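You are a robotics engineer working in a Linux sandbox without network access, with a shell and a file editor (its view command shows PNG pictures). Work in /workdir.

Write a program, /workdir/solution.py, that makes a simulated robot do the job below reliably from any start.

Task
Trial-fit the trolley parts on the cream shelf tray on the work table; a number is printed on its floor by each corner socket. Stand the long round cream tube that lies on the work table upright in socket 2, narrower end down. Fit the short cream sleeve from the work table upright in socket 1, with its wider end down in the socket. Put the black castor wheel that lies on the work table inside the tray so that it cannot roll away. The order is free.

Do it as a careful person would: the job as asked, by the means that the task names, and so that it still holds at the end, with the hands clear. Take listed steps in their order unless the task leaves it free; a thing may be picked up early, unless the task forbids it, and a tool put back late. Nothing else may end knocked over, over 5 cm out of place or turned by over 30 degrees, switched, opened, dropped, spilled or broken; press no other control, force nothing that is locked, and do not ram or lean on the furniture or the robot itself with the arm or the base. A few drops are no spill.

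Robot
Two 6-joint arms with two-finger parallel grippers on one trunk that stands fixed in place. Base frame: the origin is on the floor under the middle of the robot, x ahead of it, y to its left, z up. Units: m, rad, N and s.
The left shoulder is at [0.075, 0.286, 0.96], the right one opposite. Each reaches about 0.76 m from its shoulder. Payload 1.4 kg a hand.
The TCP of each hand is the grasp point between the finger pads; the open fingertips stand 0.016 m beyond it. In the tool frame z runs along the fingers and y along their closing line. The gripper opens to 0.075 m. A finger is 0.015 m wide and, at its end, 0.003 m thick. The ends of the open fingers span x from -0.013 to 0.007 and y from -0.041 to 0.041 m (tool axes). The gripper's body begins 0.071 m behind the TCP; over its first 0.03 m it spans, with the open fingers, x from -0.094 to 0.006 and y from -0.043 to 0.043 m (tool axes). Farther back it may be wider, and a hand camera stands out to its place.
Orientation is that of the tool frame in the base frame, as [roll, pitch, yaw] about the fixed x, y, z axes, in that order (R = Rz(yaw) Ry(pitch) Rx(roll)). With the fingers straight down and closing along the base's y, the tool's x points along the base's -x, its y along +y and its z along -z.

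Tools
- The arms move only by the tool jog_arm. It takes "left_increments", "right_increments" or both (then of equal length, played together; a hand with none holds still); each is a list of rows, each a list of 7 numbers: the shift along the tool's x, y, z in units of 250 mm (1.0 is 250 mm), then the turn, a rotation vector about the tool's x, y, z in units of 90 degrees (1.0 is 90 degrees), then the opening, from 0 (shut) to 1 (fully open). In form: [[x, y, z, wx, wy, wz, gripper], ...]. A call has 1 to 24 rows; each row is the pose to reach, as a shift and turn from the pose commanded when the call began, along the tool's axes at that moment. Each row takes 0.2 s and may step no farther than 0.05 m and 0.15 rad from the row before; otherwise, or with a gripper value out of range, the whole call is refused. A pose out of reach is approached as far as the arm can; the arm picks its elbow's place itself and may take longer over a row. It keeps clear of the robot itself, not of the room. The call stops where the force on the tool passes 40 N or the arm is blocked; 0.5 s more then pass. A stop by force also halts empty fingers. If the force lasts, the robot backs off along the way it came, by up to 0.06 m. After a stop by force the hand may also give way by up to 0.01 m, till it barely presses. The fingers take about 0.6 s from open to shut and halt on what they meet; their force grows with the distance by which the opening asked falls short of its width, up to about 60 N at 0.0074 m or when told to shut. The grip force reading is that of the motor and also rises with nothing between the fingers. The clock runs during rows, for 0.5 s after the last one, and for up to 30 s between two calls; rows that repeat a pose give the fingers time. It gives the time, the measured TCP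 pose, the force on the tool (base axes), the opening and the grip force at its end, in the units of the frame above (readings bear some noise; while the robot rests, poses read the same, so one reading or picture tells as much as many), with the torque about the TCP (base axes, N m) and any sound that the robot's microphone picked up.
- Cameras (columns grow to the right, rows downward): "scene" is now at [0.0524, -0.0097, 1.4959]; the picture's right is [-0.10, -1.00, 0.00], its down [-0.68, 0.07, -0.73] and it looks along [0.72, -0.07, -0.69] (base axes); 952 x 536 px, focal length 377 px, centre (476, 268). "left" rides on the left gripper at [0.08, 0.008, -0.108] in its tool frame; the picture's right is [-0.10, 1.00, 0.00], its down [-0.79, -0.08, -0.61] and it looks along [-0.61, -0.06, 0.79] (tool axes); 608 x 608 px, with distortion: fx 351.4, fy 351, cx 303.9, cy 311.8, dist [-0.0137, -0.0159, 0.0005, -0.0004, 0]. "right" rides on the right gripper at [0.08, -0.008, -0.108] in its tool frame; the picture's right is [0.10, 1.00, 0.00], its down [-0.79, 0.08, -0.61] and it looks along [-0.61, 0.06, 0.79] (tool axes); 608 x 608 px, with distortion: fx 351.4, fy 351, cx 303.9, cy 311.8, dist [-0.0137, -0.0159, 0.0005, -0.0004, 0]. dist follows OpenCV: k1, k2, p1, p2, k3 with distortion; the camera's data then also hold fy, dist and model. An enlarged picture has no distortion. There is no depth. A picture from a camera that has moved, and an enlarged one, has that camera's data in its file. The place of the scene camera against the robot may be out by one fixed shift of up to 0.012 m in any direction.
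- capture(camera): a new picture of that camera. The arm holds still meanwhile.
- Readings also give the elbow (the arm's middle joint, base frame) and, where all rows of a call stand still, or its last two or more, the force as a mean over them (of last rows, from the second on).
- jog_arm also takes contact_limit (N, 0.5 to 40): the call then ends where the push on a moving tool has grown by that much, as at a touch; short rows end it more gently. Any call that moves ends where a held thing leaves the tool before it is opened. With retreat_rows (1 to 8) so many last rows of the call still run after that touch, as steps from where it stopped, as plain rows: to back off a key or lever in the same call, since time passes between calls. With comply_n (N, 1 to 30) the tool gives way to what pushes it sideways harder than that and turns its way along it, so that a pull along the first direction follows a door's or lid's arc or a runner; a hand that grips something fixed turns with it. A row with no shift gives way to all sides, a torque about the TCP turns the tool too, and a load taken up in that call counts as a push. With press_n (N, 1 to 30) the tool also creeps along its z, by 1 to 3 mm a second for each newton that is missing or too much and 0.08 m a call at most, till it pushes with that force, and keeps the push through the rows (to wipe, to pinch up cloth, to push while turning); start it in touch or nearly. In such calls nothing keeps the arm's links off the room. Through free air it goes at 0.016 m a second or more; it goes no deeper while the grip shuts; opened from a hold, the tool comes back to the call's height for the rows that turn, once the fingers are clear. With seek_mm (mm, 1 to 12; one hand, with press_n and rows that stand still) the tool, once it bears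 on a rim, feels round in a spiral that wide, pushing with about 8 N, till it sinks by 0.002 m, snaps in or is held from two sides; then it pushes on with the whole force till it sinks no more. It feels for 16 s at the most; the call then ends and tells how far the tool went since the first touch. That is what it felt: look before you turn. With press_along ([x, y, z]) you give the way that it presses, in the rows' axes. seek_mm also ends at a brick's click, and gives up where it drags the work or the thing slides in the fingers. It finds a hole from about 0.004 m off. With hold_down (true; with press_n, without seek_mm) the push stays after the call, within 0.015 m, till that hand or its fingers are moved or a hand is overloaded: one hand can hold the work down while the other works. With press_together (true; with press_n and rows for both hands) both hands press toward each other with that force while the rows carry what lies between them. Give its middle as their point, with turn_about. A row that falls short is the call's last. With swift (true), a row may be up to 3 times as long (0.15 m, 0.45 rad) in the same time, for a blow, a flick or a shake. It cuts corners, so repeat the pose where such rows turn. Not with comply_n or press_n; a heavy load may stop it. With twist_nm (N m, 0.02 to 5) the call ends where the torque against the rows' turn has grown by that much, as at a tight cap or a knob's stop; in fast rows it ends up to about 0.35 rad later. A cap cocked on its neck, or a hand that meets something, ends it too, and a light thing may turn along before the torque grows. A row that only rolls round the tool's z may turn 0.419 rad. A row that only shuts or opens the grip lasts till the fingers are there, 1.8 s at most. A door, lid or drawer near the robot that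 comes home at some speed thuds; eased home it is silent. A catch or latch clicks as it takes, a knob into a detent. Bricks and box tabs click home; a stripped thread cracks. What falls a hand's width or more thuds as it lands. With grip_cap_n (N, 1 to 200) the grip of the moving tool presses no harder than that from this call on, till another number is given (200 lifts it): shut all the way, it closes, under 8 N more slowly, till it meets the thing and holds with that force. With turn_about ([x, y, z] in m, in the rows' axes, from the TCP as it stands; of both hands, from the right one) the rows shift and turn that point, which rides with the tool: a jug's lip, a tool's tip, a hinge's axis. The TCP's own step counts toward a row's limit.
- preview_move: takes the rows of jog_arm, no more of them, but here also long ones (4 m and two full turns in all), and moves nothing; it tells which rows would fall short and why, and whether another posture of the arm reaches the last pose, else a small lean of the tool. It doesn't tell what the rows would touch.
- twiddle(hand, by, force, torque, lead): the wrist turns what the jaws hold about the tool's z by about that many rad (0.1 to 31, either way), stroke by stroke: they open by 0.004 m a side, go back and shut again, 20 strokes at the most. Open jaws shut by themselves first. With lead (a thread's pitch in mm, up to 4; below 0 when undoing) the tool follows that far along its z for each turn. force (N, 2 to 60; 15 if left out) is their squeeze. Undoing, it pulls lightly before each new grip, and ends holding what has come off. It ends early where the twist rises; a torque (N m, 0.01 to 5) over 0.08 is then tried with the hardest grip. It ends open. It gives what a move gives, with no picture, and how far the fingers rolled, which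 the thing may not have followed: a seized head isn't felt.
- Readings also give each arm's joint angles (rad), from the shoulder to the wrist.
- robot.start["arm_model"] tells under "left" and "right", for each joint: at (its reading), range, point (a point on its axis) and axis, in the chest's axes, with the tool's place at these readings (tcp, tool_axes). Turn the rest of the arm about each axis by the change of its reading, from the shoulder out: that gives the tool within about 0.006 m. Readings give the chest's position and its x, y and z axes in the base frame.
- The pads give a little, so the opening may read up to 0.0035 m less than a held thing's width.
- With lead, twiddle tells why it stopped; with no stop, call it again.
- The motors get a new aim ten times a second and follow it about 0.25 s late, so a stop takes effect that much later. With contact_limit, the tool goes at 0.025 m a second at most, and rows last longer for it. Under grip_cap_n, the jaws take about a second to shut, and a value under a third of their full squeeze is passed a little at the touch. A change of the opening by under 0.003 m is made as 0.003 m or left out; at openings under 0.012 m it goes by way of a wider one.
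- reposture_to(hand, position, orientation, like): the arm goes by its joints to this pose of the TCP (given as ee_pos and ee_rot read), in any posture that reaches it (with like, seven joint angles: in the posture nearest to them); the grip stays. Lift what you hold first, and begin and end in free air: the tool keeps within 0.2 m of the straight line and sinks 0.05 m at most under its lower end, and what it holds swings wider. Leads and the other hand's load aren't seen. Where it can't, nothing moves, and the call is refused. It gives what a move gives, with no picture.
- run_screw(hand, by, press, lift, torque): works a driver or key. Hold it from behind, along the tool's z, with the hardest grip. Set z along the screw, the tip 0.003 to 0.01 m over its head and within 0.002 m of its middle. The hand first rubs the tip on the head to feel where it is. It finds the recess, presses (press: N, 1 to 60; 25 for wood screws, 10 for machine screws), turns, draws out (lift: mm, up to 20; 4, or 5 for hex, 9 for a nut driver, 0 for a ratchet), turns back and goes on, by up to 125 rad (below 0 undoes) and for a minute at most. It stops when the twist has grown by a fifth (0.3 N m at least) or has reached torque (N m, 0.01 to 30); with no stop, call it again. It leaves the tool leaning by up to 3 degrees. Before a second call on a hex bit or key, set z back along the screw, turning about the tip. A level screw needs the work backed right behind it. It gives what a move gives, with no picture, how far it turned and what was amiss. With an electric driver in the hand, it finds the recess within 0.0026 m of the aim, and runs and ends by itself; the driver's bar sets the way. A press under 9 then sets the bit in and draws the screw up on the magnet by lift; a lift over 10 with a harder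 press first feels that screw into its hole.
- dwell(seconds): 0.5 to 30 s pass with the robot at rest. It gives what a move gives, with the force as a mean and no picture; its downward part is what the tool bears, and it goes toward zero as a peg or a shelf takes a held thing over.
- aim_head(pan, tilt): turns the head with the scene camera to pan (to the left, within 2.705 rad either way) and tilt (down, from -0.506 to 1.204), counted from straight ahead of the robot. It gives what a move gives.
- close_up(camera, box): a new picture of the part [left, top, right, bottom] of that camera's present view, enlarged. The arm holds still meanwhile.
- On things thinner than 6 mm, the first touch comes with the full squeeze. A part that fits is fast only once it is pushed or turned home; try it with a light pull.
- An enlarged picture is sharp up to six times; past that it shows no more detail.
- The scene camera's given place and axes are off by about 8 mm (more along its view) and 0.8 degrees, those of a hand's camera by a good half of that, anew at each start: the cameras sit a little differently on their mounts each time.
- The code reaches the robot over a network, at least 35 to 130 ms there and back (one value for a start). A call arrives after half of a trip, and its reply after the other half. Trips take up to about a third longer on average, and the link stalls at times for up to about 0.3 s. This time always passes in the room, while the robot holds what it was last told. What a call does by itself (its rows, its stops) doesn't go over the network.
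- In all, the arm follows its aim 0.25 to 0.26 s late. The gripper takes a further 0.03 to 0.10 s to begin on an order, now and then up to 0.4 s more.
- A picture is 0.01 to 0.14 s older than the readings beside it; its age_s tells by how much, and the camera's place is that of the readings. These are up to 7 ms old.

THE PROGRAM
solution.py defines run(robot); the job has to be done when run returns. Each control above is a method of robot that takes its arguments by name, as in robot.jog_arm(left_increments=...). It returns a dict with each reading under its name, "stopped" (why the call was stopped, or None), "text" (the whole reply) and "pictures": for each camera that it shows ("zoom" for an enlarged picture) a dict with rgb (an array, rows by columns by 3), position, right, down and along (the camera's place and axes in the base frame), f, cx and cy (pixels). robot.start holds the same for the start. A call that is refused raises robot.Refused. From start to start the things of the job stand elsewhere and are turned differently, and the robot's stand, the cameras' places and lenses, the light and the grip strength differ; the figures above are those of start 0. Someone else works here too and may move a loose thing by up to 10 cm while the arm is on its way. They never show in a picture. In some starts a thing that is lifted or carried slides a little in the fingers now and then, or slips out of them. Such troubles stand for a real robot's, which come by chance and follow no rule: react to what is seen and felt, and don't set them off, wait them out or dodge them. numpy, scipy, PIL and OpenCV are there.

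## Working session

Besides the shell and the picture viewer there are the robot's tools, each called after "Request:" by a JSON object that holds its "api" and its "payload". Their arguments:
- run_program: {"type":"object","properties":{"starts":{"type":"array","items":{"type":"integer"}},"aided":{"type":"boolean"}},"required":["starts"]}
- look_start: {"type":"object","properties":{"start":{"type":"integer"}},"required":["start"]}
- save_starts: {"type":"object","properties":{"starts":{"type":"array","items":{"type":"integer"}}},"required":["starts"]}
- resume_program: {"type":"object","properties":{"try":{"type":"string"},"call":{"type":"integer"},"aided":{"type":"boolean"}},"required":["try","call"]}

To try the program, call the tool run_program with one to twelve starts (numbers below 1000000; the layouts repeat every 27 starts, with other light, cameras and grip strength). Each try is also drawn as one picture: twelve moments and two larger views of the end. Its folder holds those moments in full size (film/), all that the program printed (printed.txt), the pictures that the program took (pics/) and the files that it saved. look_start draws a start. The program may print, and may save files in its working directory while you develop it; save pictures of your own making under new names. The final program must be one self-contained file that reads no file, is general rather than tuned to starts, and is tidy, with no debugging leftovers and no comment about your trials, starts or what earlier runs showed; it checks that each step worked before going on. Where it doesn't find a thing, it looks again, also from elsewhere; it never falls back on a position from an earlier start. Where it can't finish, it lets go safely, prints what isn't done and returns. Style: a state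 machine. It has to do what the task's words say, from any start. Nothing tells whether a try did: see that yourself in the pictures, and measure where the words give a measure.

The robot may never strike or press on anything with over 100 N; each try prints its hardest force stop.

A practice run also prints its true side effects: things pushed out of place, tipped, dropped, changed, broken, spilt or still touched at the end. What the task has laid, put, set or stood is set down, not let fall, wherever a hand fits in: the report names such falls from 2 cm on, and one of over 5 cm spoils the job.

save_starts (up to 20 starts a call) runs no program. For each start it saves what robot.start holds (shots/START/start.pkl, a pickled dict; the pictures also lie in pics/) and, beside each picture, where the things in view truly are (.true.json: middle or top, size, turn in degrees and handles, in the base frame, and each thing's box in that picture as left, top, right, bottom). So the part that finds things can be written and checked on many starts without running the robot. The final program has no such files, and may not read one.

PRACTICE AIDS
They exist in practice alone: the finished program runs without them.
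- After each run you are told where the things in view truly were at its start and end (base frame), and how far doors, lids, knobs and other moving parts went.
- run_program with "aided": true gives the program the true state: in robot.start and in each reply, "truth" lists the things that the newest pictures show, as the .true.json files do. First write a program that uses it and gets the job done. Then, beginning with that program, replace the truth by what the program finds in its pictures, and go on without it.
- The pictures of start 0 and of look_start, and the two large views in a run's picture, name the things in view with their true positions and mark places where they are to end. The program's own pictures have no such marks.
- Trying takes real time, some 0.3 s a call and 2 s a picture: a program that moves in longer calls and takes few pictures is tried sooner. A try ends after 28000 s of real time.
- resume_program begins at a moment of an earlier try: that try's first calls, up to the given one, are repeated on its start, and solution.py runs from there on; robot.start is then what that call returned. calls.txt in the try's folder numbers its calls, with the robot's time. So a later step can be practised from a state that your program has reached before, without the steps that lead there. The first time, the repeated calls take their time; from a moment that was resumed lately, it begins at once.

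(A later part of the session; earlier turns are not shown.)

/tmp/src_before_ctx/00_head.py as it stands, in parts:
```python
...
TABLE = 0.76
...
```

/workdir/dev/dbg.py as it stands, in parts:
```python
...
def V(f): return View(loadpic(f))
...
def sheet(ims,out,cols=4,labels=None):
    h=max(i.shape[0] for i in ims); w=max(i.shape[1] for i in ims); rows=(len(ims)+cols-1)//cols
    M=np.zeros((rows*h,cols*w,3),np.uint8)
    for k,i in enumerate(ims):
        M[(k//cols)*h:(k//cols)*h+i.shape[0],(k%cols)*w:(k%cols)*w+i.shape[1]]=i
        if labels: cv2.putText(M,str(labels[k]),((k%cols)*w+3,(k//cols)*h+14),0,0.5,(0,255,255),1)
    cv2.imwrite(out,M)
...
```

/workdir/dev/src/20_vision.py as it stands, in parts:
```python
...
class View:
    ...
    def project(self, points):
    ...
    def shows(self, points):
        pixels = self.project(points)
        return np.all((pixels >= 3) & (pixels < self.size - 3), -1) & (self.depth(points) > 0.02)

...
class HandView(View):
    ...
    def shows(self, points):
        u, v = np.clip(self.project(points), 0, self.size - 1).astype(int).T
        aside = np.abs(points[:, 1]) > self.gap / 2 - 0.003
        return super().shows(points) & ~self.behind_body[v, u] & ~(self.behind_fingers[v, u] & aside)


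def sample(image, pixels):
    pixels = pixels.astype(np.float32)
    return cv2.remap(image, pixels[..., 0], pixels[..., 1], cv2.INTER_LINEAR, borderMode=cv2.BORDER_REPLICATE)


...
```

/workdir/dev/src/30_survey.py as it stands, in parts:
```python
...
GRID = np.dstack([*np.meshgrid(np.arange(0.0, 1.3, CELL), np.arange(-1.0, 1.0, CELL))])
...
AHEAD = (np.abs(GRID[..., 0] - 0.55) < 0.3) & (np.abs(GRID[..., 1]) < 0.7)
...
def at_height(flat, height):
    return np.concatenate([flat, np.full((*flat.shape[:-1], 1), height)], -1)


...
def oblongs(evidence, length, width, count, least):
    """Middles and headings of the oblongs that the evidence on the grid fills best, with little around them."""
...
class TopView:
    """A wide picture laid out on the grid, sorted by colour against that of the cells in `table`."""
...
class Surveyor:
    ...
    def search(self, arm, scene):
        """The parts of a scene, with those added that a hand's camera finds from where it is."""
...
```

Request:
{"api": "run_program", "payload": {"starts": [1000,1001,1002,1003,1004,1005,1006,1007,1008,1009,1010,1011], "aided": false}}

```text
start 1000: the program ran to its end; ended at 423 s after 234 calls; force stops 0; side effects: none; picture: runs/031_start1000/film.png
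truly, at the start (base frame, m): trolley post middle [0.552, -0.271, 0.777], turned -124.0 degrees; shelf tray socket number 2 top [0.402, -0.105, 0.785], turned -85.0 degrees; castor middle [0.396, -0.285, 0.768], turned 140.0 degrees; shelf tray top [0.635, 0.083, 0.771], turned -85.0 degrees; short sleeve middle [0.338, 0.423, 0.787], turned 175.0 degrees; shelf tray socket number 1 top [0.37, 0.223, 0.785], turned -85.0 degrees; castor wheel middle [0.373, -0.302, 0.799], turned to 57.9 degrees (shut 0.0, open 360.0); castor wheel middle [0.363, -0.309, 0.778], turned to 58.6 degrees (shut 0.0, open 360.0); castor swivel middle [0.374, -0.3, 0.784], turned to -8.3 degrees (shut 0.0, open 360.0); shelf tray middle [0.635, 0.083, 0.783], turned -85.0 degrees
truly, at the end (base frame, m): trolley post middle [0.403, -0.104, 0.955], turned 70.0 degrees; shelf tray socket number 2 top [0.403, -0.104, 0.785], turned -84.0 degrees; castor middle [0.474, 0.007, 0.78], turned 154.0 degrees; shelf tray top [0.636, 0.085, 0.771], turned -84.0 degrees; short sleeve middle [0.371, 0.225, 0.811], turned 54.0 degrees; shelf tray socket number 1 top [0.371, 0.225, 0.785], turned -84.0 degrees
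truly, parts that move: castor wheel turns from 0 (shut) to 360 (open) degrees: 57.9 at the start, 57.9 to 58.6 on the way, 57.9 at the end; castor swivel turns from 0 (shut) to 360 (open) degrees: -8.3 at the start, -9.8 to -8.3 on the way, -9.8 at the end; castor wheel turns from 0 (shut) to 360 (open) degrees: 58.4 at the start, 58 to 58.4 on the way, 58 at the end; castor wheel turns from 0 (shut) to 360 (open) degrees: 44.9 at the start, -18.1 to 44.9 on the way, 44.9 at the end; castor wheel turns from 0 (shut) to 360 (open) degrees: 55.5 at the start, -40.5 to 55.5 on the way, -40.5 at the end; castor wheel turns from 0 (shut) to 360 (open) degrees: 122 at the start, 26.3 to 122 on the way, 26.3 at the end; castor wheel turns from 0 (shut) to 360 (open) degrees: 121.8 at the start, 26.5 to 121.8 on the way, 26.5 at the end; castor wheel turns from 0 (shut) to 360 (open) degrees: 121.6 at the start, 26.5 to 121.6 on the way, 26.5 at the end
pick: the castor wheel left the fingers
pick: the short sleeve isn't where it was seen
set_down: the long tube left the fingers
All three parts are in place.

start 1001: the program ran to its end; ended at 461 s after 247 calls; force stops 0; side effects: none; picture: runs/031_start1001/film.png
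truly, at the start (base frame, m): trolley post middle [0.452, -0.371, 0.777], turned -124.0 degrees; shelf tray socket number 2 top [0.82, -0.206, 0.785], turned -6.0 degrees; castor middle [0.296, -0.385, 0.768], turned 140.0 degrees; shelf tray top [0.68, 0.059, 0.771], turned -6.0 degrees; short sleeve middle [0.427, 0.275, 0.787], turned -103.0 degrees; shelf tray socket number 1 top [0.492, -0.174, 0.785], turned -6.0 degrees; castor wheel middle [0.273, -0.402, 0.799], turned to 57.9 degrees (shut 0.0, open 360.0); castor wheel middle [0.263, -0.409, 0.778], turned to 58.6 degrees (shut 0.0, open 360.0); castor swivel middle [0.274, -0.4, 0.784], turned to -8.3 degrees (shut 0.0, open 360.0)
truly, at the end (base frame, m): trolley post middle [0.82, -0.213, 0.955], turned 18.0 degrees; shelf tray socket number 2 top [0.82, -0.213, 0.785], turned -6.0 degrees; castor middle [0.647, -0.101, 0.779], turned 111.0 degrees; shelf tray top [0.683, 0.053, 0.771], turned -6.0 degrees; short sleeve middle [0.492, -0.178, 0.811], turned -112.0 degrees; shelf tray socket number 1 top [0.492, -0.178, 0.785], turned -6.0 degrees
truly, parts that move: castor wheel turns from 0 (shut) to 360 (open) degrees: 57.9 at the start, 57.9 to 58.6 on the way, 57.9 at the end; castor swivel turns from 0 (shut) to 360 (open) degrees: -8.3 at the start, -8.7 to -8.3 on the way, -8.7 at the end; castor wheel turns from 0 (shut) to 360 (open) degrees: 55.9 at the start, 55.9 to 57.4 on the way, 57.4 at the end; castor wheel turns from 0 (shut) to 360 (open) degrees: 55.6 at the start, 55.6 to 57.4 on the way, 57.4 at the end; castor wheel turns from 0 (shut) to 360 (open) degrees: 55.6 at the start, 55.6 to 57.4 on the way, 57.4 at the end; castor wheel turns from 0 (shut) to 360 (open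) degrees: 55.6 at the start, 55.6 to 57.4 on the way, 57.4 at the end; castor wheel turns from 0 (shut) to 360 (open) degrees: 55.6 at the start, 55.6 to 57.4 on the way, 57.4 at the end; castor wheel turns from 0 (shut) to 360 (open) degrees: 55.6 at the start, 55.6 to 57.4 on the way, 57.4 at the end
carry_to_socket: the short sleeve doesn't sit right in the fingers
All three parts are in place.

start 1002: the program ran to its end; ended at 347 s after 183 calls; force stops 0; side effects: none; picture: runs/031_start1002/film.png
truly, at the start (base frame, m): trolley post middle [0.502, -0.421, 0.777], turned -124.0 degrees; shelf tray socket number 2 top [0.491, -0.171, 0.785], turned -92.0 degrees; castor middle [0.346, -0.435, 0.768], turned 140.0 degrees; shelf tray top [0.746, -0.014, 0.771], turned -92.0 degrees; short sleeve middle [0.31, 0.202, 0.787], turned 149.0 degrees; castor wheel middle [0.323, -0.452, 0.799], turned to 57.9 degrees (shut 0.0, open 360.0); castor wheel middle [0.312, -0.459, 0.778], turned to 58.6 degrees (shut 0.0, open 360.0); castor swivel middle [0.324, -0.45, 0.784], turned to -8.3 degrees (shut 0.0, open 360.0)
truly, at the end (base frame, m): trolley post middle [0.492, -0.171, 0.955], turned -21.0 degrees; shelf tray socket number 2 top [0.492, -0.171, 0.785], turned -92.0 degrees; castor middle [0.615, -0.05, 0.792], turned 144.0 degrees; shelf tray top [0.747, -0.014, 0.771], turned -92.0 degrees; short sleeve middle [0.503, 0.159, 0.811], turned 120.0 degrees; shelf tray socket number 1 top [0.503, 0.159, 0.785], turned -92.0 degrees
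truly, parts that move: castor wheel turns from 0 (shut) to 360 (open) degrees: 57.9 at the start, 57.9 to 58.6 on the way, 57.9 at the end; castor swivel turns from 0 (shut) to 360 (open) degrees: -8.3 at the start, -8.3 to -8.2 on the way, -8.2 at the end; castor wheel turns from 0 (shut) to 360 (open) degrees: 58.4 at the start, 58 to 58.4 on the way, 58 at the end; castor wheel turns from 0 (shut) to 360 (open) degrees: 57.9 at the start, 57.9 to 58 on the way, 58 at the end; castor wheel turns from 0 (shut) to 360 (open) degrees: 57.9 at the start, 57.9 to 58 on the way, 58 at the end; castor wheel turns from 0 (shut) to 360 (open) degrees: 57.9 at the start, 57.9 to 58 on the way, 58 at the end; castor wheel turns from 0 (shut) to 360 (open) degrees: 57.9 at the start, 57.9 to 58 on the way, 58 at the end; castor wheel turns from 0 (shut) to 360 (open) degrees: 57.9 at the start, 57.9 to 58 on the way, 58 at the end
All three parts are in place.

start 1003: the program ran to its end; ended at 350 s after 195 calls; force stops 0; side effects: none; picture: runs/031_start1003/film.png
truly, at the start (base frame, m): trolley post middle [0.552, -0.321, 0.777], turned -124.0 degrees; shelf tray socket number 2 top [0.552, -0.123, 0.785], turned -68.0 degrees; castor middle [0.396, -0.335, 0.768], turned 140.0 degrees; shelf tray top [0.72, 0.125, 0.771], turned -68.0 degrees; short sleeve middle [0.342, 0.265, 0.787], turned -152.0 degrees; castor wheel middle [0.373, -0.352, 0.799], turned to 57.9 degrees (shut 0.0, open 360.0); castor wheel middle [0.363, -0.359, 0.778], turned to 58.6 degrees (shut 0.0, open 360.0); castor swivel middle [0.374, -0.35, 0.784], turned to -8.3 degrees (shut 0.0, open 360.0)
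truly, at the end (base frame, m): trolley post middle [0.551, -0.123, 0.955], turned 53.0 degrees; shelf tray socket number 2 top [0.551, -0.123, 0.785], turned -68.0 degrees; castor middle [0.642, 0.02, 0.792], turned 146.0 degrees; shelf tray top [0.719, 0.124, 0.771], turned -68.0 degrees; short sleeve middle [0.425, 0.182, 0.811], turned -110.0 degrees; shelf tray socket number 1 top [0.425, 0.182, 0.785], turned -68.0 degrees
truly, parts that move: castor wheel turns from 0 (shut) to 360 (open) degrees: 57.9 at the start, 57.9 to 58.6 on the way, 58.6 at the end; castor swivel turns from 0 (shut) to 360 (open) degrees: -8.3 at the start, -8.4 to -8.3 on the way, -8.4 at the end; castor wheel turns from 0 (shut) to 360 (open) degrees: 58 at the start, 58 to 59 on the way, 59 at the end; castor wheel turns from 0 (shut) to 360 (open) degrees: 58 at the start, 58 to 58.6 on the way, 58.6 at the end; castor wheel turns from 0 (shut) to 360 (open) degrees: 58 at the start, 58 to 58.6 on the way, 58.6 at the end; castor wheel turns from 0 (shut) to 360 (open) degrees: 58.1 at the start, 58.1 to 58.7 on the way, 58.7 at the end; castor wheel turns from 0 (shut) to 360 (open) degrees: 58.1 at the start, 58.1 to 58.7 on the way, 58.7 at the end; castor wheel turns from 0 (shut) to 360 (open) degrees: 58.1 at the start, 58.1 to 58.7 on the way, 58.7 at the end
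pick: the long tube left the fingers
All three parts are in place.

start 1004: the program ran to its end; ended at 317 s after 187 calls; force stops 0; side effects: none; picture: runs/031_start1004/film.png
truly, at the start (base frame, m): trolley post middle [0.602, -0.321, 0.777], turned -124.0 degrees; shelf tray socket number 2 top [0.378, -0.022, 0.785], turned -97.0 degrees; castor middle [0.446, -0.335, 0.768], turned 140.0 degrees; shelf tray top [0.646, 0.112, 0.771], turned -97.0 degrees; short sleeve middle [0.523, 0.38, 0.787], turned -82.0 degrees; shelf tray socket number 1 top [0.418, 0.306, 0.785], turned -97.0 degrees; castor wheel middle [0.423, -0.352, 0.799], turned to 57.9 degrees (shut 0.0, open 360.0); castor wheel middle [0.413, -0.359, 0.778], turned to 58.6 degrees (shut 0.0, open 360.0); castor swivel middle [0.424, -0.35, 0.784], turned to -8.3 degrees (shut 0.0, open 360.0)
truly, at the end (base frame, m): trolley post middle [0.378, -0.022, 0.955], turned 30.0 degrees; shelf tray socket number 2 top [0.378, -0.022, 0.785], turned -97.0 degrees; castor middle [0.527, 0.112, 0.792], turned 160.0 degrees; shelf tray top [0.646, 0.112, 0.771], turned -97.0 degrees; short sleeve middle [0.417, 0.306, 0.811], turned -95.0 degrees; shelf tray socket number 1 top [0.417, 0.306, 0.785], turned -97.0 degrees
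truly, parts that move: castor wheel turns from 0 (shut) to 360 (open) degrees: 57.9 at the start, 57.9 to 58.6 on the way, 57.9 at the end; castor swivel turns from 0 (shut) to 360 (open) degrees: -8.3 at the start, -8.3 to -7.3 on the way, -7.3 at the end; castor wheel turns from 0 (shut) to 360 (open) degrees: 58 at the start, 58 to 58 on the way, 58 at the end; castor wheel turns from 0 (shut) to 360 (open) degrees: 57.8 at the start, 57.8 to 58 on the way, 58 at the end; castor wheel turns from 0 (shut) to 360 (open) degrees: 57.8 at the start, 57.8 to 58 on the way, 58 at the end; castor wheel turns from 0 (shut) to 360 (open) degrees: 57.8 at the start, 57.8 to 58 on the way, 58 at the end; castor wheel turns from 0 (shut) to 360 (open) degrees: 57.8 at the start, 57.8 to 58 on the way, 58 at the end; castor wheel turns from 0 (shut) to 360 (open) degrees: 57.8 at the start, 57.8 to 58 on the way, 58 at the end
All three parts are in place.

start 1005: the program ran to its end; ended at 341 s after 194 calls; force stops 0; side effects: none; picture: runs/031_start1005/film.png
truly, at the start (base frame, m): trolley post middle [0.652, -0.321, 0.777], turned -124.0 degrees; shelf tray socket number 2 top [0.525, -0.095, 0.785], turned -87.0 degrees; castor middle [0.496, -0.335, 0.768], turned 140.0 degrees; shelf tray top [0.764, 0.085, 0.771], turned -87.0 degrees; castor wheel middle [0.473, -0.352, 0.799], turned to 57.9 degrees (shut 0.0, open 360.0); castor wheel middle [0.463, -0.359, 0.778], turned to 58.6 degrees (shut 0.0, open 360.0); castor swivel middle [0.474, -0.35, 0.784], turned to -8.3 degrees (shut 0.0, open 360.0)
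truly, at the end (base frame, m): trolley post middle [0.526, -0.095, 0.955], turned 28.0 degrees; shelf tray socket number 2 top [0.526, -0.095, 0.785], turned -87.0 degrees; castor middle [0.654, 0.012, 0.792], turned 130.0 degrees; shelf tray top [0.767, 0.083, 0.771], turned -87.0 degrees; short sleeve middle [0.508, 0.234, 0.811], turned 53.0 degrees; shelf tray socket number 1 top [0.508, 0.234, 0.785], turned -87.0 degrees
truly, parts that move: castor wheel turns from 0 (shut) to 360 (open) degrees: 57.9 at the start, 57.9 to 58.6 on the way, 57.9 at the end; castor swivel turns from 0 (shut) to 360 (open) degrees: -8.3 at the start, -8.5 to -8.3 on the way, -8.4 at the end; castor wheel turns from 0 (shut) to 360 (open) degrees: 58.6 at the start, 57.9 to 58.6 on the way, 57.9 at the end; castor wheel turns from 0 (shut) to 360 (open) degrees: 58 at the start, 57.9 to 58 on the way, 57.9 at the end; castor wheel turns from 0 (shut) to 360 (open) degrees: 58 at the start, 57.9 to 58 on the way, 57.9 at the end; castor wheel turns from 0 (shut) to 360 (open) degrees: 58 at the start, 57.9 to 58 on the way, 57.9 at the end; castor wheel turns from 0 (shut) to 360 (open) degrees: 58 at the start, 57.9 to 58 on the way, 57.9 at the end; castor wheel turns from 0 (shut) to 360 (open) degrees: 58 at the start, 57.9 to 58 on the way, 57.9 at the end
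All three parts are in place.

start 1006: the program ran to its end; ended at 596 s after 322 calls; force stops 0; side effects: none; picture: runs/031_start1006/film.png
truly, at the start (base frame, m): trolley post middle [0.452, -0.471, 0.777], turned -124.0 degrees; castor middle [0.296, -0.485, 0.768], turned 140.0 degrees; shelf tray top [0.553, 0.005, 0.771], turned 91.0 degrees; short sleeve middle [0.449, 0.259, 0.787], turned 3.0 degrees; shelf tray socket number 1 top [0.806, -0.155, 0.785], turned 91.0 degrees; castor wheel middle [0.273, -0.502, 0.799], turned to 57.9 degrees (shut 0.0, open 360.0); castor swivel middle [0.274, -0.5, 0.784], turned to -8.3 degrees (shut 0.0, open 360.0); shelf tray middle [0.553, 0.005, 0.783], turned 91.0 degrees; castor wheel middle [0.262, -0.509, 0.778], turned to 58.6 degrees (shut 0.0, open 360.0)
truly, at the end (base frame, m): trolley post middle [0.785, 0.183, 0.955], turned -41.0 degrees; shelf tray socket number 2 top [0.785, 0.183, 0.785], turned 93.0 degrees; castor middle [0.457, -0.012, 0.792], turned 149.0 degrees; shelf tray top [0.544, 0.005, 0.771], turned 93.0 degrees; short sleeve middle [0.803, -0.147, 0.811], turned -8.0 degrees; shelf tray socket number 1 top [0.803, -0.147, 0.785], turned 93.0 degrees
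truly, parts that move: castor wheel turns from 0 (shut) to 360 (open) degrees: 57.9 at the start, 57.9 to 58.6 on the way, 57.9 at the end; castor swivel turns from 0 (shut) to 360 (open) degrees: -8.3 at the start, -8.6 to -8.3 on the way, -8.6 at the end; castor wheel turns from 0 (shut) to 360 (open) degrees: 58.6 at the start, 57.9 to 58.6 on the way, 57.9 at the end; castor wheel turns from 0 (shut) to 360 (open) degrees: 58.6 at the start, 57.9 to 58.6 on the way, 57.9 at the end; castor wheel turns from 0 (shut) to 360 (open) degrees: 58.6 at the start, 57.9 to 58.6 on the way, 57.9 at the end; castor wheel turns from 0 (shut) to 360 (open) degrees: 58.6 at the start, 57.9 to 58.6 on the way, 57.9 at the end; castor wheel turns from 0 (shut) to 360 (open) degrees: 58.6 at the start, 57.9 to 58.6 on the way, 57.9 at the end; castor wheel turns from 0 (shut) to 360 (open) degrees: 58.6 at the start, 57.9 to 58.6 on the way, 57.9 at the end
pick: the long tube left the fingers
All three parts are in place.

start 1007: the program ran to its end; ended at 424 s after 229 calls; force stops 0; side effects: none; picture: runs/031_start1007/film.png
truly, at the start (base frame, m): trolley post middle [0.452, -0.371, 0.777], turned -124.0 degrees; shelf tray socket number 2 top [0.824, -0.171, 0.785], turned -5.0 degrees; castor middle [0.296, -0.385, 0.768], turned 140.0 degrees; shelf tray top [0.681, 0.092, 0.771], turned -5.0 degrees; short sleeve middle [0.398, 0.243, 0.787], turned -77.0 degrees; shelf tray socket number 1 top [0.496, -0.143, 0.785], turned -5.0 degrees; castor wheel middle [0.273, -0.402, 0.799], turned to 57.9 degrees (shut 0.0, open 360.0); castor wheel middle [0.263, -0.409, 0.778], turned to 58.6 degrees (shut 0.0, open 360.0); castor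 swivel middle [0.274, -0.4, 0.784], turned to -8.3 degrees (shut 0.0, open 360.0)
truly, at the end (base frame, m): trolley post middle [0.844, -0.183, 0.955], turned 5.0 degrees; shelf tray socket number 2 top [0.844, -0.183, 0.785], turned -5.0 degrees; castor middle [0.667, -0.036, 0.779], turned 110.0 degrees; shelf tray top [0.702, 0.081, 0.771], turned -5.0 degrees; short sleeve middle [0.515, -0.153, 0.811], turned -107.0 degrees; shelf tray socket number 1 top [0.515, -0.153, 0.785], turned -5.0 degrees
truly, parts that move: castor wheel turns from 0 (shut) to 360 (open) degrees: 57.9 at the start, 57.9 to 58.6 on the way, 58.4 at the end; castor swivel turns from 0 (shut) to 360 (open) degrees: -8.3 at the start, -9.3 to -8.3 on the way, -9.3 at the end; castor wheel turns from 0 (shut) to 360 (open) degrees: 58 at the start, 57.7 to 58 on the way, 57.7 at the end; castor wheel turns from 0 (shut) to 360 (open) degrees: 58 at the start, 57.7 to 58 on the way, 57.7 at the end; castor wheel turns from 0 (shut) to 360 (open) degrees: 58 at the start, 57.7 to 58 on the way, 57.7 at the end; castor wheel turns from 0 (shut) to 360 (open) degrees: 58 at the start, 57.7 to 58 on the way, 57.7 at the end; castor wheel turns from 0 (shut) to 360 (open) degrees: 58 at the start, 57.7 to 58 on the way, 57.7 at the end; castor wheel turns from 0 (shut) to 360 (open) degrees: 58 at the start, 57.7 to 58 on the way, 57.7 at the end
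pick: the short sleeve isn't where it was seen
All three parts are in place.

start 1008: the program ran to its end; ended at 322 s after 170 calls; force stops 0; side effects: none; picture: runs/031_start1008/film.png
truly, at the start (base frame, m): trolley post middle [0.452, -0.371, 0.777], turned -124.0 degrees; shelf tray socket number 2 top [0.471, 0.283, 0.785], turned -174.0 degrees; castor middle [0.296, -0.385, 0.768], turned 140.0 degrees; shelf tray top [0.662, 0.053, 0.771], turned -174.0 degrees; short sleeve middle [0.36, 0.191, 0.787], turned -5.0 degrees; castor wheel middle [0.273, -0.402, 0.799], turned to 57.9 degrees (shut 0.0, open 360.0); castor swivel middle [0.274, -0.4, 0.784], turned to -8.3 degrees (shut 0.0, open 360.0); castor wheel middle [0.263, -0.409, 0.778], turned to 58.6 degrees (shut 0.0, open 360.0); shelf tray middle [0.662, 0.053, 0.783], turned -174.0 degrees
truly, at the end (base frame, m): trolley post middle [0.421, 0.249, 0.955], turned 51.0 degrees; shelf tray socket number 2 top [0.421, 0.249, 0.785], turned -165.0 degrees; castor middle [0.649, -0.096, 0.792], turned 137.0 degrees; shelf tray top [0.644, 0.049, 0.771], turned -165.0 degrees; short sleeve middle [0.741, 0.333, 0.811], turned 59.0 degrees; shelf tray socket number 1 top [0.741, 0.333, 0.785], turned -165.0 degrees
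truly, parts that move: castor wheel turns from 0 (shut) to 360 (open) degrees: 57.9 at the start, 57.9 to 58.6 on the way, 58.6 at the end; castor swivel turns from 0 (shut) to 360 (open) degrees: -8.3 at the start, -8.3 to -8 on the way, -8 at the end; castor wheel turns from 0 (shut) to 360 (open) degrees: 58 at the start, 58 to 58.9 on the way, 58.9 at the end; castor wheel turns from 0 (shut) to 360 (open) degrees: 58 at the start, 58 to 58.7 on the way, 58.7 at the end; castor wheel turns from 0 (shut) to 360 (open) degrees: 58 at the start, 58 to 58.7 on the way, 58.7 at the end; castor wheel turns from 0 (shut) to 360 (open) degrees: 58 at the start, 58 to 58.7 on the way, 58.7 at the end; castor wheel turns from 0 (shut) to 360 (open) degrees: 58 at the start, 58 to 58.7 on the way, 58.7 at the end; castor wheel turns from 0 (shut) to 360 (open) degrees: 58 at the start, 58 to 58.7 on the way, 58.7 at the end
All three parts are in place.

start 1009: the program ran to its end; ended at 180 s after 105 calls; force stops 0; side effects: none; picture: runs/031_start1009/film.png
truly, at the start (base frame, m): trolley post middle [0.452, -0.471, 0.777], turned -124.0 degrees; shelf tray socket number 2 top [0.435, 0.237, 0.785], turned 175.0 degrees; castor middle [0.296, -0.485, 0.768], turned 140.0 degrees; shelf tray top [0.579, -0.026, 0.771], turned 175.0 degrees; short sleeve middle [0.393, 0.332, 0.787], turned 88.0 degrees; shelf tray socket number 1 top [0.764, 0.209, 0.785], turned 175.0 degrees; castor wheel middle [0.273, -0.502, 0.799], turned to 57.9 degrees (shut 0.0, open 360.0); shelf tray middle [0.579, -0.026, 0.783], turned 175.0 degrees; castor swivel middle [0.274, -0.5, 0.784], turned to -8.3 degrees (shut 0.0, open 360.0); castor wheel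 middle [0.262, -0.509, 0.778], turned to 58.6 degrees (shut 0.0, open 360.0)
truly, at the end (base frame, m): trolley post middle [0.452, -0.471, 0.777], turned -124.0 degrees; shelf tray socket number 2 top [0.435, 0.237, 0.785], turned 175.0 degrees; castor middle [0.54, -0.163, 0.792], turned 125.0 degrees; shelf tray top [0.579, -0.026, 0.771], turned 175.0 degrees; short sleeve middle [0.393, 0.332, 0.787], turned 88.0 degrees; shelf tray socket number 1 top [0.764, 0.209, 0.785], turned 175.0 degrees
truly, parts that move: castor wheel turns from 0 (shut) to 360 (open) degrees: 57.9 at the start, 57.9 to 58.6 on the way, 58.6 at the end; castor swivel turns from 0 (shut) to 360 (open) degrees: -8.3 at the start, -8.3 to -8 on the way, -8 at the end; castor wheel turns from 0 (shut) to 360 (open) degrees: 58.5 at the start, 58 to 58.5 on the way, 58 at the end; castor wheel turns from 0 (shut) to 360 (open) degrees: 58.5 at the start, 58 to 58.5 on the way, 58 at the end; castor wheel turns from 0 (shut) to 360 (open) degrees: 58.5 at the start, 58 to 58.5 on the way, 58 at the end; castor wheel turns from 0 (shut) to 360 (open) degrees: 58.5 at the start, 58 to 58.5 on the way, 58 at the end; castor wheel turns from 0 (shut) to 360 (open) degrees: 58.5 at the start, 58 to 58.5 on the way, 58 at the end; castor wheel turns from 0 (shut) to 360 (open) degrees: 58.5 at the start, 58 to 58.5 on the way, 58 at the end
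Not done: castor wheel, short sleeve, long tube.

start 1010: the program ran to its end; ended at 437 s after 263 calls; force stops 0; side effects: none; picture: runs/031_start1010/film.png
truly, at the start (base frame, m): trolley post middle [0.552, -0.371, 0.777], turned -124.0 degrees; shelf tray socket number 2 top [0.434, 0.01, 0.785], turned -116.0 degrees; castor middle [0.396, -0.385, 0.768], turned 140.0 degrees; shelf tray top [0.731, 0.047, 0.771], turned -116.0 degrees; short sleeve middle [0.402, 0.41, 0.787], turned 30.0 degrees; castor wheel middle [0.373, -0.402, 0.799], turned to 57.9 degrees (shut 0.0, open 360.0); castor wheel middle [0.363, -0.409, 0.778], turned to 58.6 degrees (shut 0.0, open 360.0); castor swivel middle [0.374, -0.4, 0.784], turned to -8.3 degrees (shut 0.0, open 360.0)
truly, at the end (base frame, m): trolley post middle [0.435, 0.012, 0.955], turned 105.0 degrees; shelf tray socket number 2 top [0.435, 0.012, 0.785], turned -117.0 degrees; castor middle [0.617, 0.071, 0.792], turned 161.0 degrees; shelf tray top [0.732, 0.048, 0.771], turned -117.0 degrees; short sleeve middle [0.582, 0.307, 0.811], turned -11.0 degrees; shelf tray socket number 1 top [0.582, 0.307, 0.785], turned -117.0 degrees
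truly, parts that move: castor wheel turns from 0 (shut) to 360 (open) degrees: 57.9 at the start, 57.9 to 58.6 on the way, 57.9 at the end; castor swivel turns from 0 (shut) to 360 (open) degrees: -8.3 at the start, -9.8 to -8.3 on the way, -9.8 at the end; castor wheel turns from 0 (shut) to 360 (open) degrees: 58.7 at the start, 58 to 58.7 on the way, 58 at the end; castor wheel turns from 0 (shut) to 360 (open) degrees: 58.8 at the start, 58.8 to 64.1 on the way, 64.1 at the end; castor wheel turns from 0 (shut) to 360 (open) degrees: 58.8 at the start, 58.8 to 64.1 on the way, 64.1 at the end; castor wheel turns from 0 (shut) to 360 (open) degrees: 58.8 at the start, 58.8 to 64.1 on the way, 64.1 at the end; castor wheel turns from 0 (shut) to 360 (open) degrees: 58.8 at the start, 58.8 to 79 on the way, 79 at the end; castor wheel turns from 0 (shut) to 360 (open) degrees: 58.8 at the start, 58.8 to 80.9 on the way, 80.9 at the end
carry_to_socket: the socket isn't where it was seen
All three parts are in place.

start 1011: the program ran to its end; ended at 330 s after 176 calls; force stops 0; side effects: none; picture: runs/031_start1011/film.png
truly, at the start (base frame, m): trolley post middle [0.452, -0.271, 0.777], turned -124.0 degrees; shelf tray socket number 2 top [0.76, -0.104, 0.785], turned -9.0 degrees; castor middle [0.296, -0.285, 0.768], turned 140.0 degrees; shelf tray top [0.635, 0.168, 0.771], turned -9.0 degrees; short sleeve middle [0.258, 0.384, 0.787], turned -43.0 degrees; shelf tray socket number 1 top [0.434, -0.054, 0.785], turned -9.0 degrees; castor wheel middle [0.273, -0.302, 0.799], turned to 57.9 degrees (shut 0.0, open 360.0); castor wheel middle [0.263, -0.309, 0.778], turned to 58.6 degrees (shut 0.0, open 360.0); castor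 swivel middle [0.274, -0.3, 0.784], turned to -8.3 degrees (shut 0.0, open 360.0); shelf tray middle [0.635, 0.168, 0.783], turned -9.0 degrees
truly, at the end (base frame, m): trolley post middle [0.739, -0.108, 0.955], turned 5.0 degrees; shelf tray socket number 2 top [0.739, -0.108, 0.785], turned -8.0 degrees; castor middle [0.595, 0.014, 0.78], turned -12.0 degrees; shelf tray top [0.609, 0.163, 0.771], turned -8.0 degrees; short sleeve middle [0.412, -0.063, 0.811], turned -165.0 degrees; shelf tray socket number 1 top [0.412, -0.063, 0.785], turned -8.0 degrees
truly, parts that move: castor wheel turns from 0 (shut) to 360 (open) degrees: 57.9 at the start, 57.9 to 58.6 on the way, 58.6 at the end; castor swivel turns from 0 (shut) to 360 (open) degrees: -8.3 at the start, -8.3 to -8 on the way, -8.2 at the end; castor wheel turns from 0 (shut) to 360 (open) degrees: 57.8 at the start, 57.7 to 57.8 on the way, 57.7 at the end; castor wheel turns from 0 (shut) to 360 (open) degrees: 57.6 at the start, 57.6 to 57.7 on the way, 57.7 at the end; castor wheel turns from 0 (shut) to 360 (open) degrees: 57.6 at the start, 57.6 to 57.7 on the way, 57.7 at the end; castor wheel turns from 0 (shut) to 360 (open) degrees: 57.6 at the start, 57.6 to 57.7 on the way, 57.7 at the end; castor wheel turns from 0 (shut) to 360 (open) degrees: 57.6 at the start, 57.6 to 57.7 on the way, 57.7 at the end; castor wheel turns from 0 (shut) to 360 (open) degrees: 57.6 at the start, 57.6 to 57.7 on the way, 57.7 at the end
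All three parts are in place.
```

```bash
cd /workdir/runs/031_start1009; awk '{printf "%s:%s ", $1,$4} END {print ""}' calls.txt; ls pics/*.png | xargs -n1 basename | tr '\n' ' '; cat printed.txt
```

```text
1:jog_arm 2:jog_arm 3:jog_arm 4:jog_arm 5:jog_arm 6:aim_head 7:capture 8:close_up 9:close_up 10:close_up 11:close_up 12:close_up 13:close_up 14:close_up 15:close_up 16:close_up 17:close_up 18:close_up 19:close_up 20:close_up 21:close_up 22:close_up 23:close_up 24:close_up 25:close_up 26:close_up 27:close_up 28:close_up 29:close_up 30:close_up 31:close_up 32:close_up 33:aim_head 34:capture 35:aim_head 36:capture 37:aim_head 38:capture 39:capture 40:close_up 41:close_up 42:close_up 43:close_up 44:close_up 45:close_up 46:close_up 47:close_up 48:close_up 49:close_up 50:close_up 51:capture 52:close_up 53:close_up 54:jog_arm 55:capture 56:close_up 57:close_up 58:close_up 59:close_up 60:close_up 61:close_up 62:close_up 63:close_up 64:close_up 65:close_up 66:close_up 67:close_up 68:close_up 69:jog_arm 70:jog_arm 71:capture 72:close_up 73:close_up 74:close_up 75:jog_arm 76:jog_arm 77:jog_arm 78:capture 79:jog_arm 80:capture 81:jog_arm 82:capture 83:jog_arm 84:jog_arm 85:jog_arm 86:jog_arm 87:jog_arm 88:jog_arm 89:jog_arm 90:jog_arm 91:jog_arm 92:jog_arm 93:jog_arm 94:jog_arm 95:jog_arm 96:jog_arm 97:jog_arm 98:aim_head 99:capture 100:aim_head 101:capture 102:aim_head 103:capture 104:aim_head 105:capture 
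000_left.png 000_right.png 000_scene.png 011_scene.png 012_zoom.png 013_zoom.png 014_zoom.png 015_zoom.png 016_zoom.png 017_zoom.png 018_zoom.png 019_zoom.png 020_zoom.png 021_zoom.png 023_zoom.png 024_zoom.png 025_zoom.png 026_zoom.png 027_zoom.png 028_zoom.png 029_zoom.png 031_zoom.png 032_zoom.png 034_zoom.png 035_zoom.png 036_zoom.png 037_zoom.png 038_zoom.png 040_zoom.png 042_scene.png 044_scene.png 046_scene.png 047_left.png 048_zoom.png 049_zoom.png 050_zoom.png 051_zoom.png 052_zoom.png 053_zoom.png 055_zoom.png 056_zoom.png 057_zoom.png 058_zoom.png 059_zoom.png 060_right.png 062_zoom.png 063_zoom.png 066_left.png 067_zoom.png 068_zoom.png 069_zoom.png 070_zoom.png 071_zoom.png 072_zoom.png 073_zoom.png 075_zoom.png 076_zoom.png 077_zoom.png 078_zoom.png 079_zoom.png 081_zoom.png 085_right.png 086_zoom.png 087_zoom.png 089_zoom.png 094_right.png 097_right.png 099_right.png 120_scene.png 122_scene.png 124_scene.png 126_scene.png Not done: castor wheel, short sleeve, long tube.
```

View /workdir/runs/031_start1009/film.png

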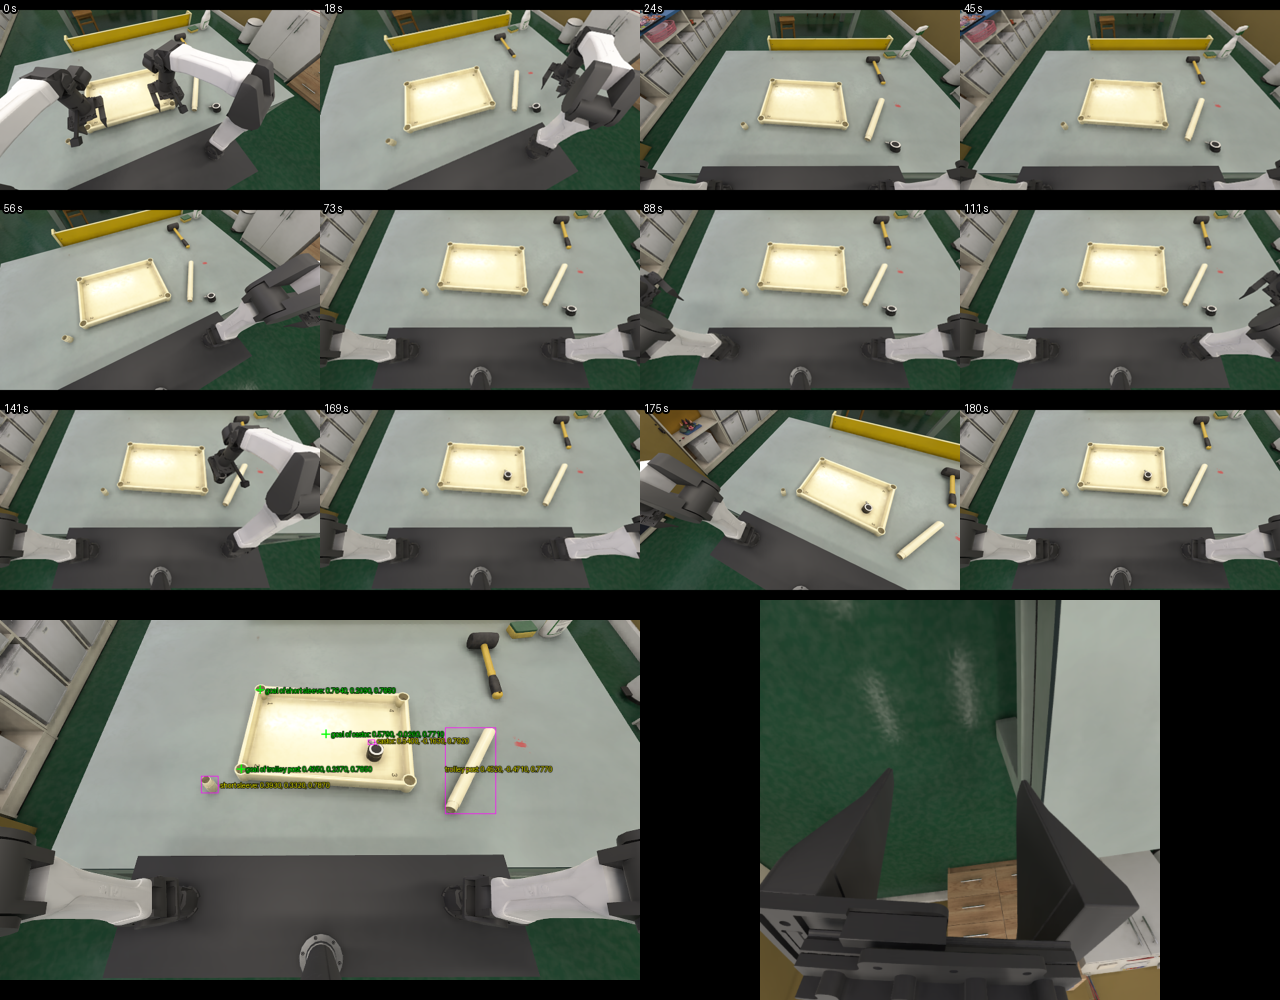

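```bash
cd /workdir/dev; cat > t21.py <<'EOF'
from dbg import *
ims=[]
for f in ('031_start1009/pics/011_scene','031_start1009/pics/120_scene'):
    v=V(f); top=TopView(v)
    print(f,[ (m.round(2),round(h,2)) for m,h in oblongs(top.cream,.58,.4,1,0.0)])
    for name,p in (('tray mid',[.58,-.03,.771]),('tray near wall',[.41,-.03,.8]),('tray side',[.65,.15,.771]),('table',[.3,0,.76]),('table',[.85,0,.76]),('table',[.55,.5,.76]),('post',[.452,-.471,.79])):
        u=v.project(np.array(p)).astype(int); print(name,v.rgb[u[1]-1:u[1]+2,u[0]-1:u[0]+2].mean((0,1)).round())
    m=np.dstack([top.dark,top.bare,top.cream]).astype(np.uint8)*200
    m=np.rot90(m,1)[:, ::-1]; m=m[60:]
    ims+=[cv2.resize(v.rgb[...,::-1].astype(np.uint8),None,fx=.6,fy=.6),np.ascontiguousarray(m)]
sheet(ims,'/tmp/m.png',cols=2)
EOF
python3 t21.py
```

```text
031_start1009/pics/011_scene [(array([ 0.57, -0.03]), np.float64(1.5))]
tray mid [254. 255. 218.]
tray near wall [255. 248. 183.]
tray side [255. 255. 240.]
table [196. 178. 155.]
table [212. 192. 166.]
table [197. 180. 159.]
post [255. 254. 205.]
031_start1009/pics/120_scene [(array([ 0.57, -0.03]), np.float64(1.5))]
tray mid [255. 254. 226.]
tray near wall [255. 253. 189.]
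tray side [254. 254. 247.]
table [202. 185. 160.]
table [221. 200. 174.]
table [206. 189. 167.]
post [254. 253. 213.]
```

View /tmp/m.png

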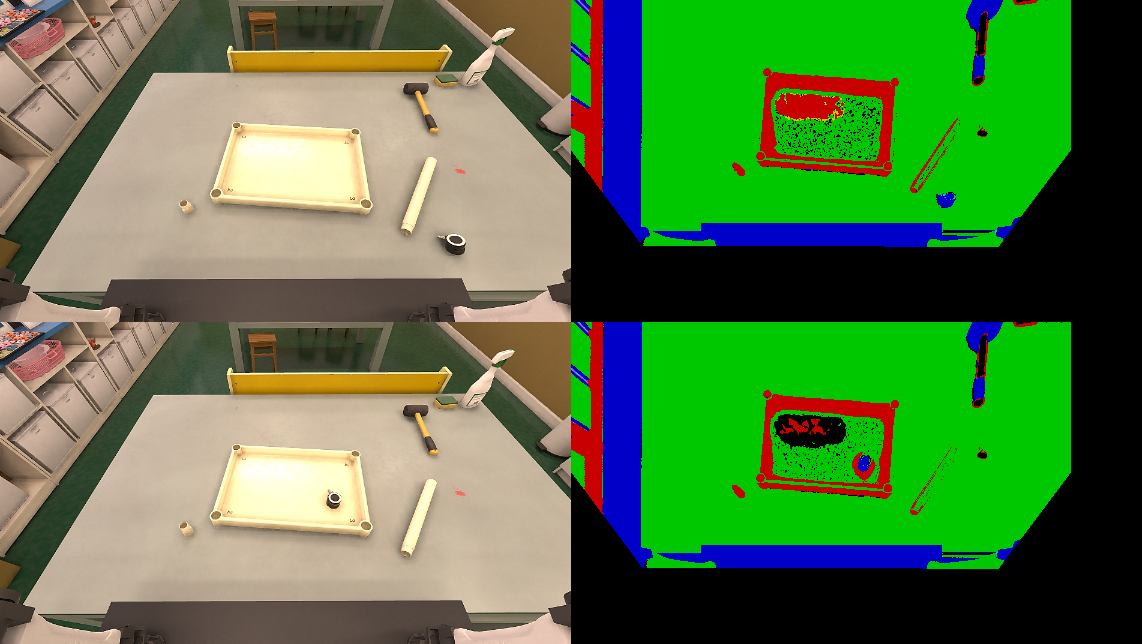

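Request:
{"api": "save_starts", "payload": {"starts": [5000,5001,5002,5003,5004,5005,5006,5007,5008,5009,5010,5011,5012,5013,5014,5015,5016,5017,5018,5019]}}

```text
shots/5000: start.pkl, pics/000_scene.true.json, pics/000_right.true.json, pics/000_left.true.json
shots/5001: start.pkl, pics/000_scene.true.json, pics/000_right.true.json, pics/000_left.true.json
shots/5002: start.pkl, pics/000_scene.true.json, pics/000_right.true.json, pics/000_left.true.json
shots/5003: start.pkl, pics/000_scene.true.json, pics/000_right.true.json, pics/000_left.true.json
shots/5004: start.pkl, pics/000_scene.true.json, pics/000_right.true.json, pics/000_left.true.json
shots/5005: start.pkl, pics/000_scene.true.json, pics/000_right.true.json, pics/000_left.true.json
shots/5006: start.pkl, pics/000_scene.true.json, pics/000_right.true.json, pics/000_left.true.json
shots/5007: start.pkl, pics/000_scene.true.json, pics/000_right.true.json, pics/000_left.true.json
shots/5008: start.pkl, pics/000_scene.true.json, pics/000_right.true.json, pics/000_left.true.json
shots/5009: start.pkl, pics/000_scene.true.json, pics/000_right.true.json, pics/000_left.true.json
shots/5010: start.pkl, pics/000_scene.true.json, pics/000_right.true.json, pics/000_left.true.json
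shots/5011: start.pkl, pics/000_scene.true.json, pics/000_right.true.json, pics/000_left.true.json
shots/5012: start.pkl, pics/000_scene.true.json, pics/000_right.true.json, pics/000_left.true.json
shots/5013: start.pkl, pics/000_scene.true.json, pics/000_right.true.json, pics/000_left.true.json
shots/5014: start.pkl, pics/000_scene.true.json, pics/000_right.true.json, pics/000_left.true.json
shots/5015: start.pkl, pics/000_scene.true.json, pics/000_right.true.json, pics/000_left.true.json
shots/5016: start.pkl, pics/000_scene.true.json, pics/000_right.true.json, pics/000_left.true.json
shots/5017: start.pkl, pics/000_scene.true.json, pics/000_right.true.json, pics/000_left.true.json
shots/5018: start.pkl, pics/000_scene.true.json, pics/000_right.true.json, pics/000_left.true.json
shots/5019: start.pkl, pics/000_scene.true.json, pics/000_right.true.json, pics/000_left.true.json
```

```bash
cd /workdir/dev; cat > t22.py <<'EOF'
from dbg import *
import re
seen={}
for f in glob.glob('/workdir/shots/*/pics/000_scene.png')+glob.glob('/workdir/runs/*/pics/000_scene.png'):
    s=int(re.search(r'(\d+)/pics',f)[1]); seen[s]=f
rows=[]
for s,f in seen.items():
    v=V(f); pts=at_height(GRID,TABLE+.02); rgb=sample(v.rgb,v.project(pts)); ok=v.shows(pts)&AHEAD
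    logs=np.log(rgb[ok]+6); mid=np.exp(np.quantile(logs,.6,axis=0))-6
    hands=[np.quantile(V(f.replace('scene',n)).rgb.reshape(-1,3),.7,axis=0).round().astype(int).tolist() for n in('left','right')]
    rows.append((mid.max(),s,mid.round().astype(int).tolist(),round(float((rgb[ok].max(1)>250).mean()),2),hands))
rows.sort()
print(len(rows))
for r in rows[:7]+rows[-12:]: print(*r[1:])
w=sorted((round(float(np.log(r[2][0]/r[2][2])),2),r[1]) for r in rows); print(w[:5],w[-5:])
w=sorted((round(float(np.log(r[2][1]/r[2][0])),2),r[1]) for r in rows); print(w[:5],w[-5:])
print(np.percentile([r[0] for r in rows],[0,5,25,50,75,95,100]).round())
h=sorted((max(max(r[4][0]),max(r[4][1])),r[1]) for r in rows); print(h[:4],h[-8:])
EOF
python3 t22.py
```

```text
97
11 [110, 114, 109] 0.0 [[142, 160, 158], [129, 137, 132]]
5017 [108, 116, 119] 0.0 [[128, 136, 136], [107, 113, 107]]
34 [122, 120, 107] 0.0 [[155, 149, 127], [122, 127, 114]]
9 [122, 128, 125] 0.0 [[121, 126, 120], [106, 112, 109]]
99 [126, 130, 123] 0.0 [[147, 145, 128], [127, 135, 126]]
5009 [118, 130, 133] 0.0 [[124, 132, 130], [125, 135, 137]]
5003 [127, 133, 124] 0.0 [[123, 123, 111], [128, 133, 121]]
43 [178, 178, 164] 0.1 [[161, 155, 136], [159, 163, 152]]
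25 [177, 179, 171] 0.17 [[144, 162, 163], [150, 159, 154]]
1002 [171, 179, 174] 0.15 [[137, 146, 142], [133, 137, 131]]
18 [180, 180, 177] 0.15 [[164, 174, 167], [178, 189, 183]]
98 [174, 181, 171] 0.21 [[170, 179, 173], [166, 180, 177]]
71 [173, 181, 178] 0.0 [[186, 195, 192], [157, 165, 164]]
28 [176, 183, 179] 0.19 [[166, 178, 176], [171, 174, 166]]
1008 [180, 183, 183] 0.12 [[170, 174, 171], [201, 197, 184]]
40 [179, 184, 177] 0.18 [[171, 174, 162], [207, 214, 209]]
12 [180, 193, 195] 0.13 [[178, 184, 181], [167, 177, 176]]
110 [196, 200, 200] 0.18 [[132, 137, 140], [123, 130, 131]]
1009 [218, 193, 167] 0.25 [[155, 160, 149], [162, 165, 157]]
[(-0.19, 7), (-0.15, 1003), (-0.12, 5009), (-0.11, 1001), (-0.1, 5017)] [(0.11, 13), (0.12, 26), (0.13, 23), (0.13, 34), (0.27, 1009)]
[(-0.12, 1009), (-0.04, 13), (-0.04, 67), (-0.03, 23), (-0.03, 26)] [(0.09, 30), (0.1, 5009), (0.11, 1001), (0.12, 7), (0.12, 1003)]
[114. 132. 145. 154. 166. 183. 218.]
[(103, 50), (115, 5018), (120, 24), (122, 27)] [(188, 5000), (189, 18), (189, 30), (190, 5011), (190, 5012), (195, 71), (201, 1008), (214, 40)]
```

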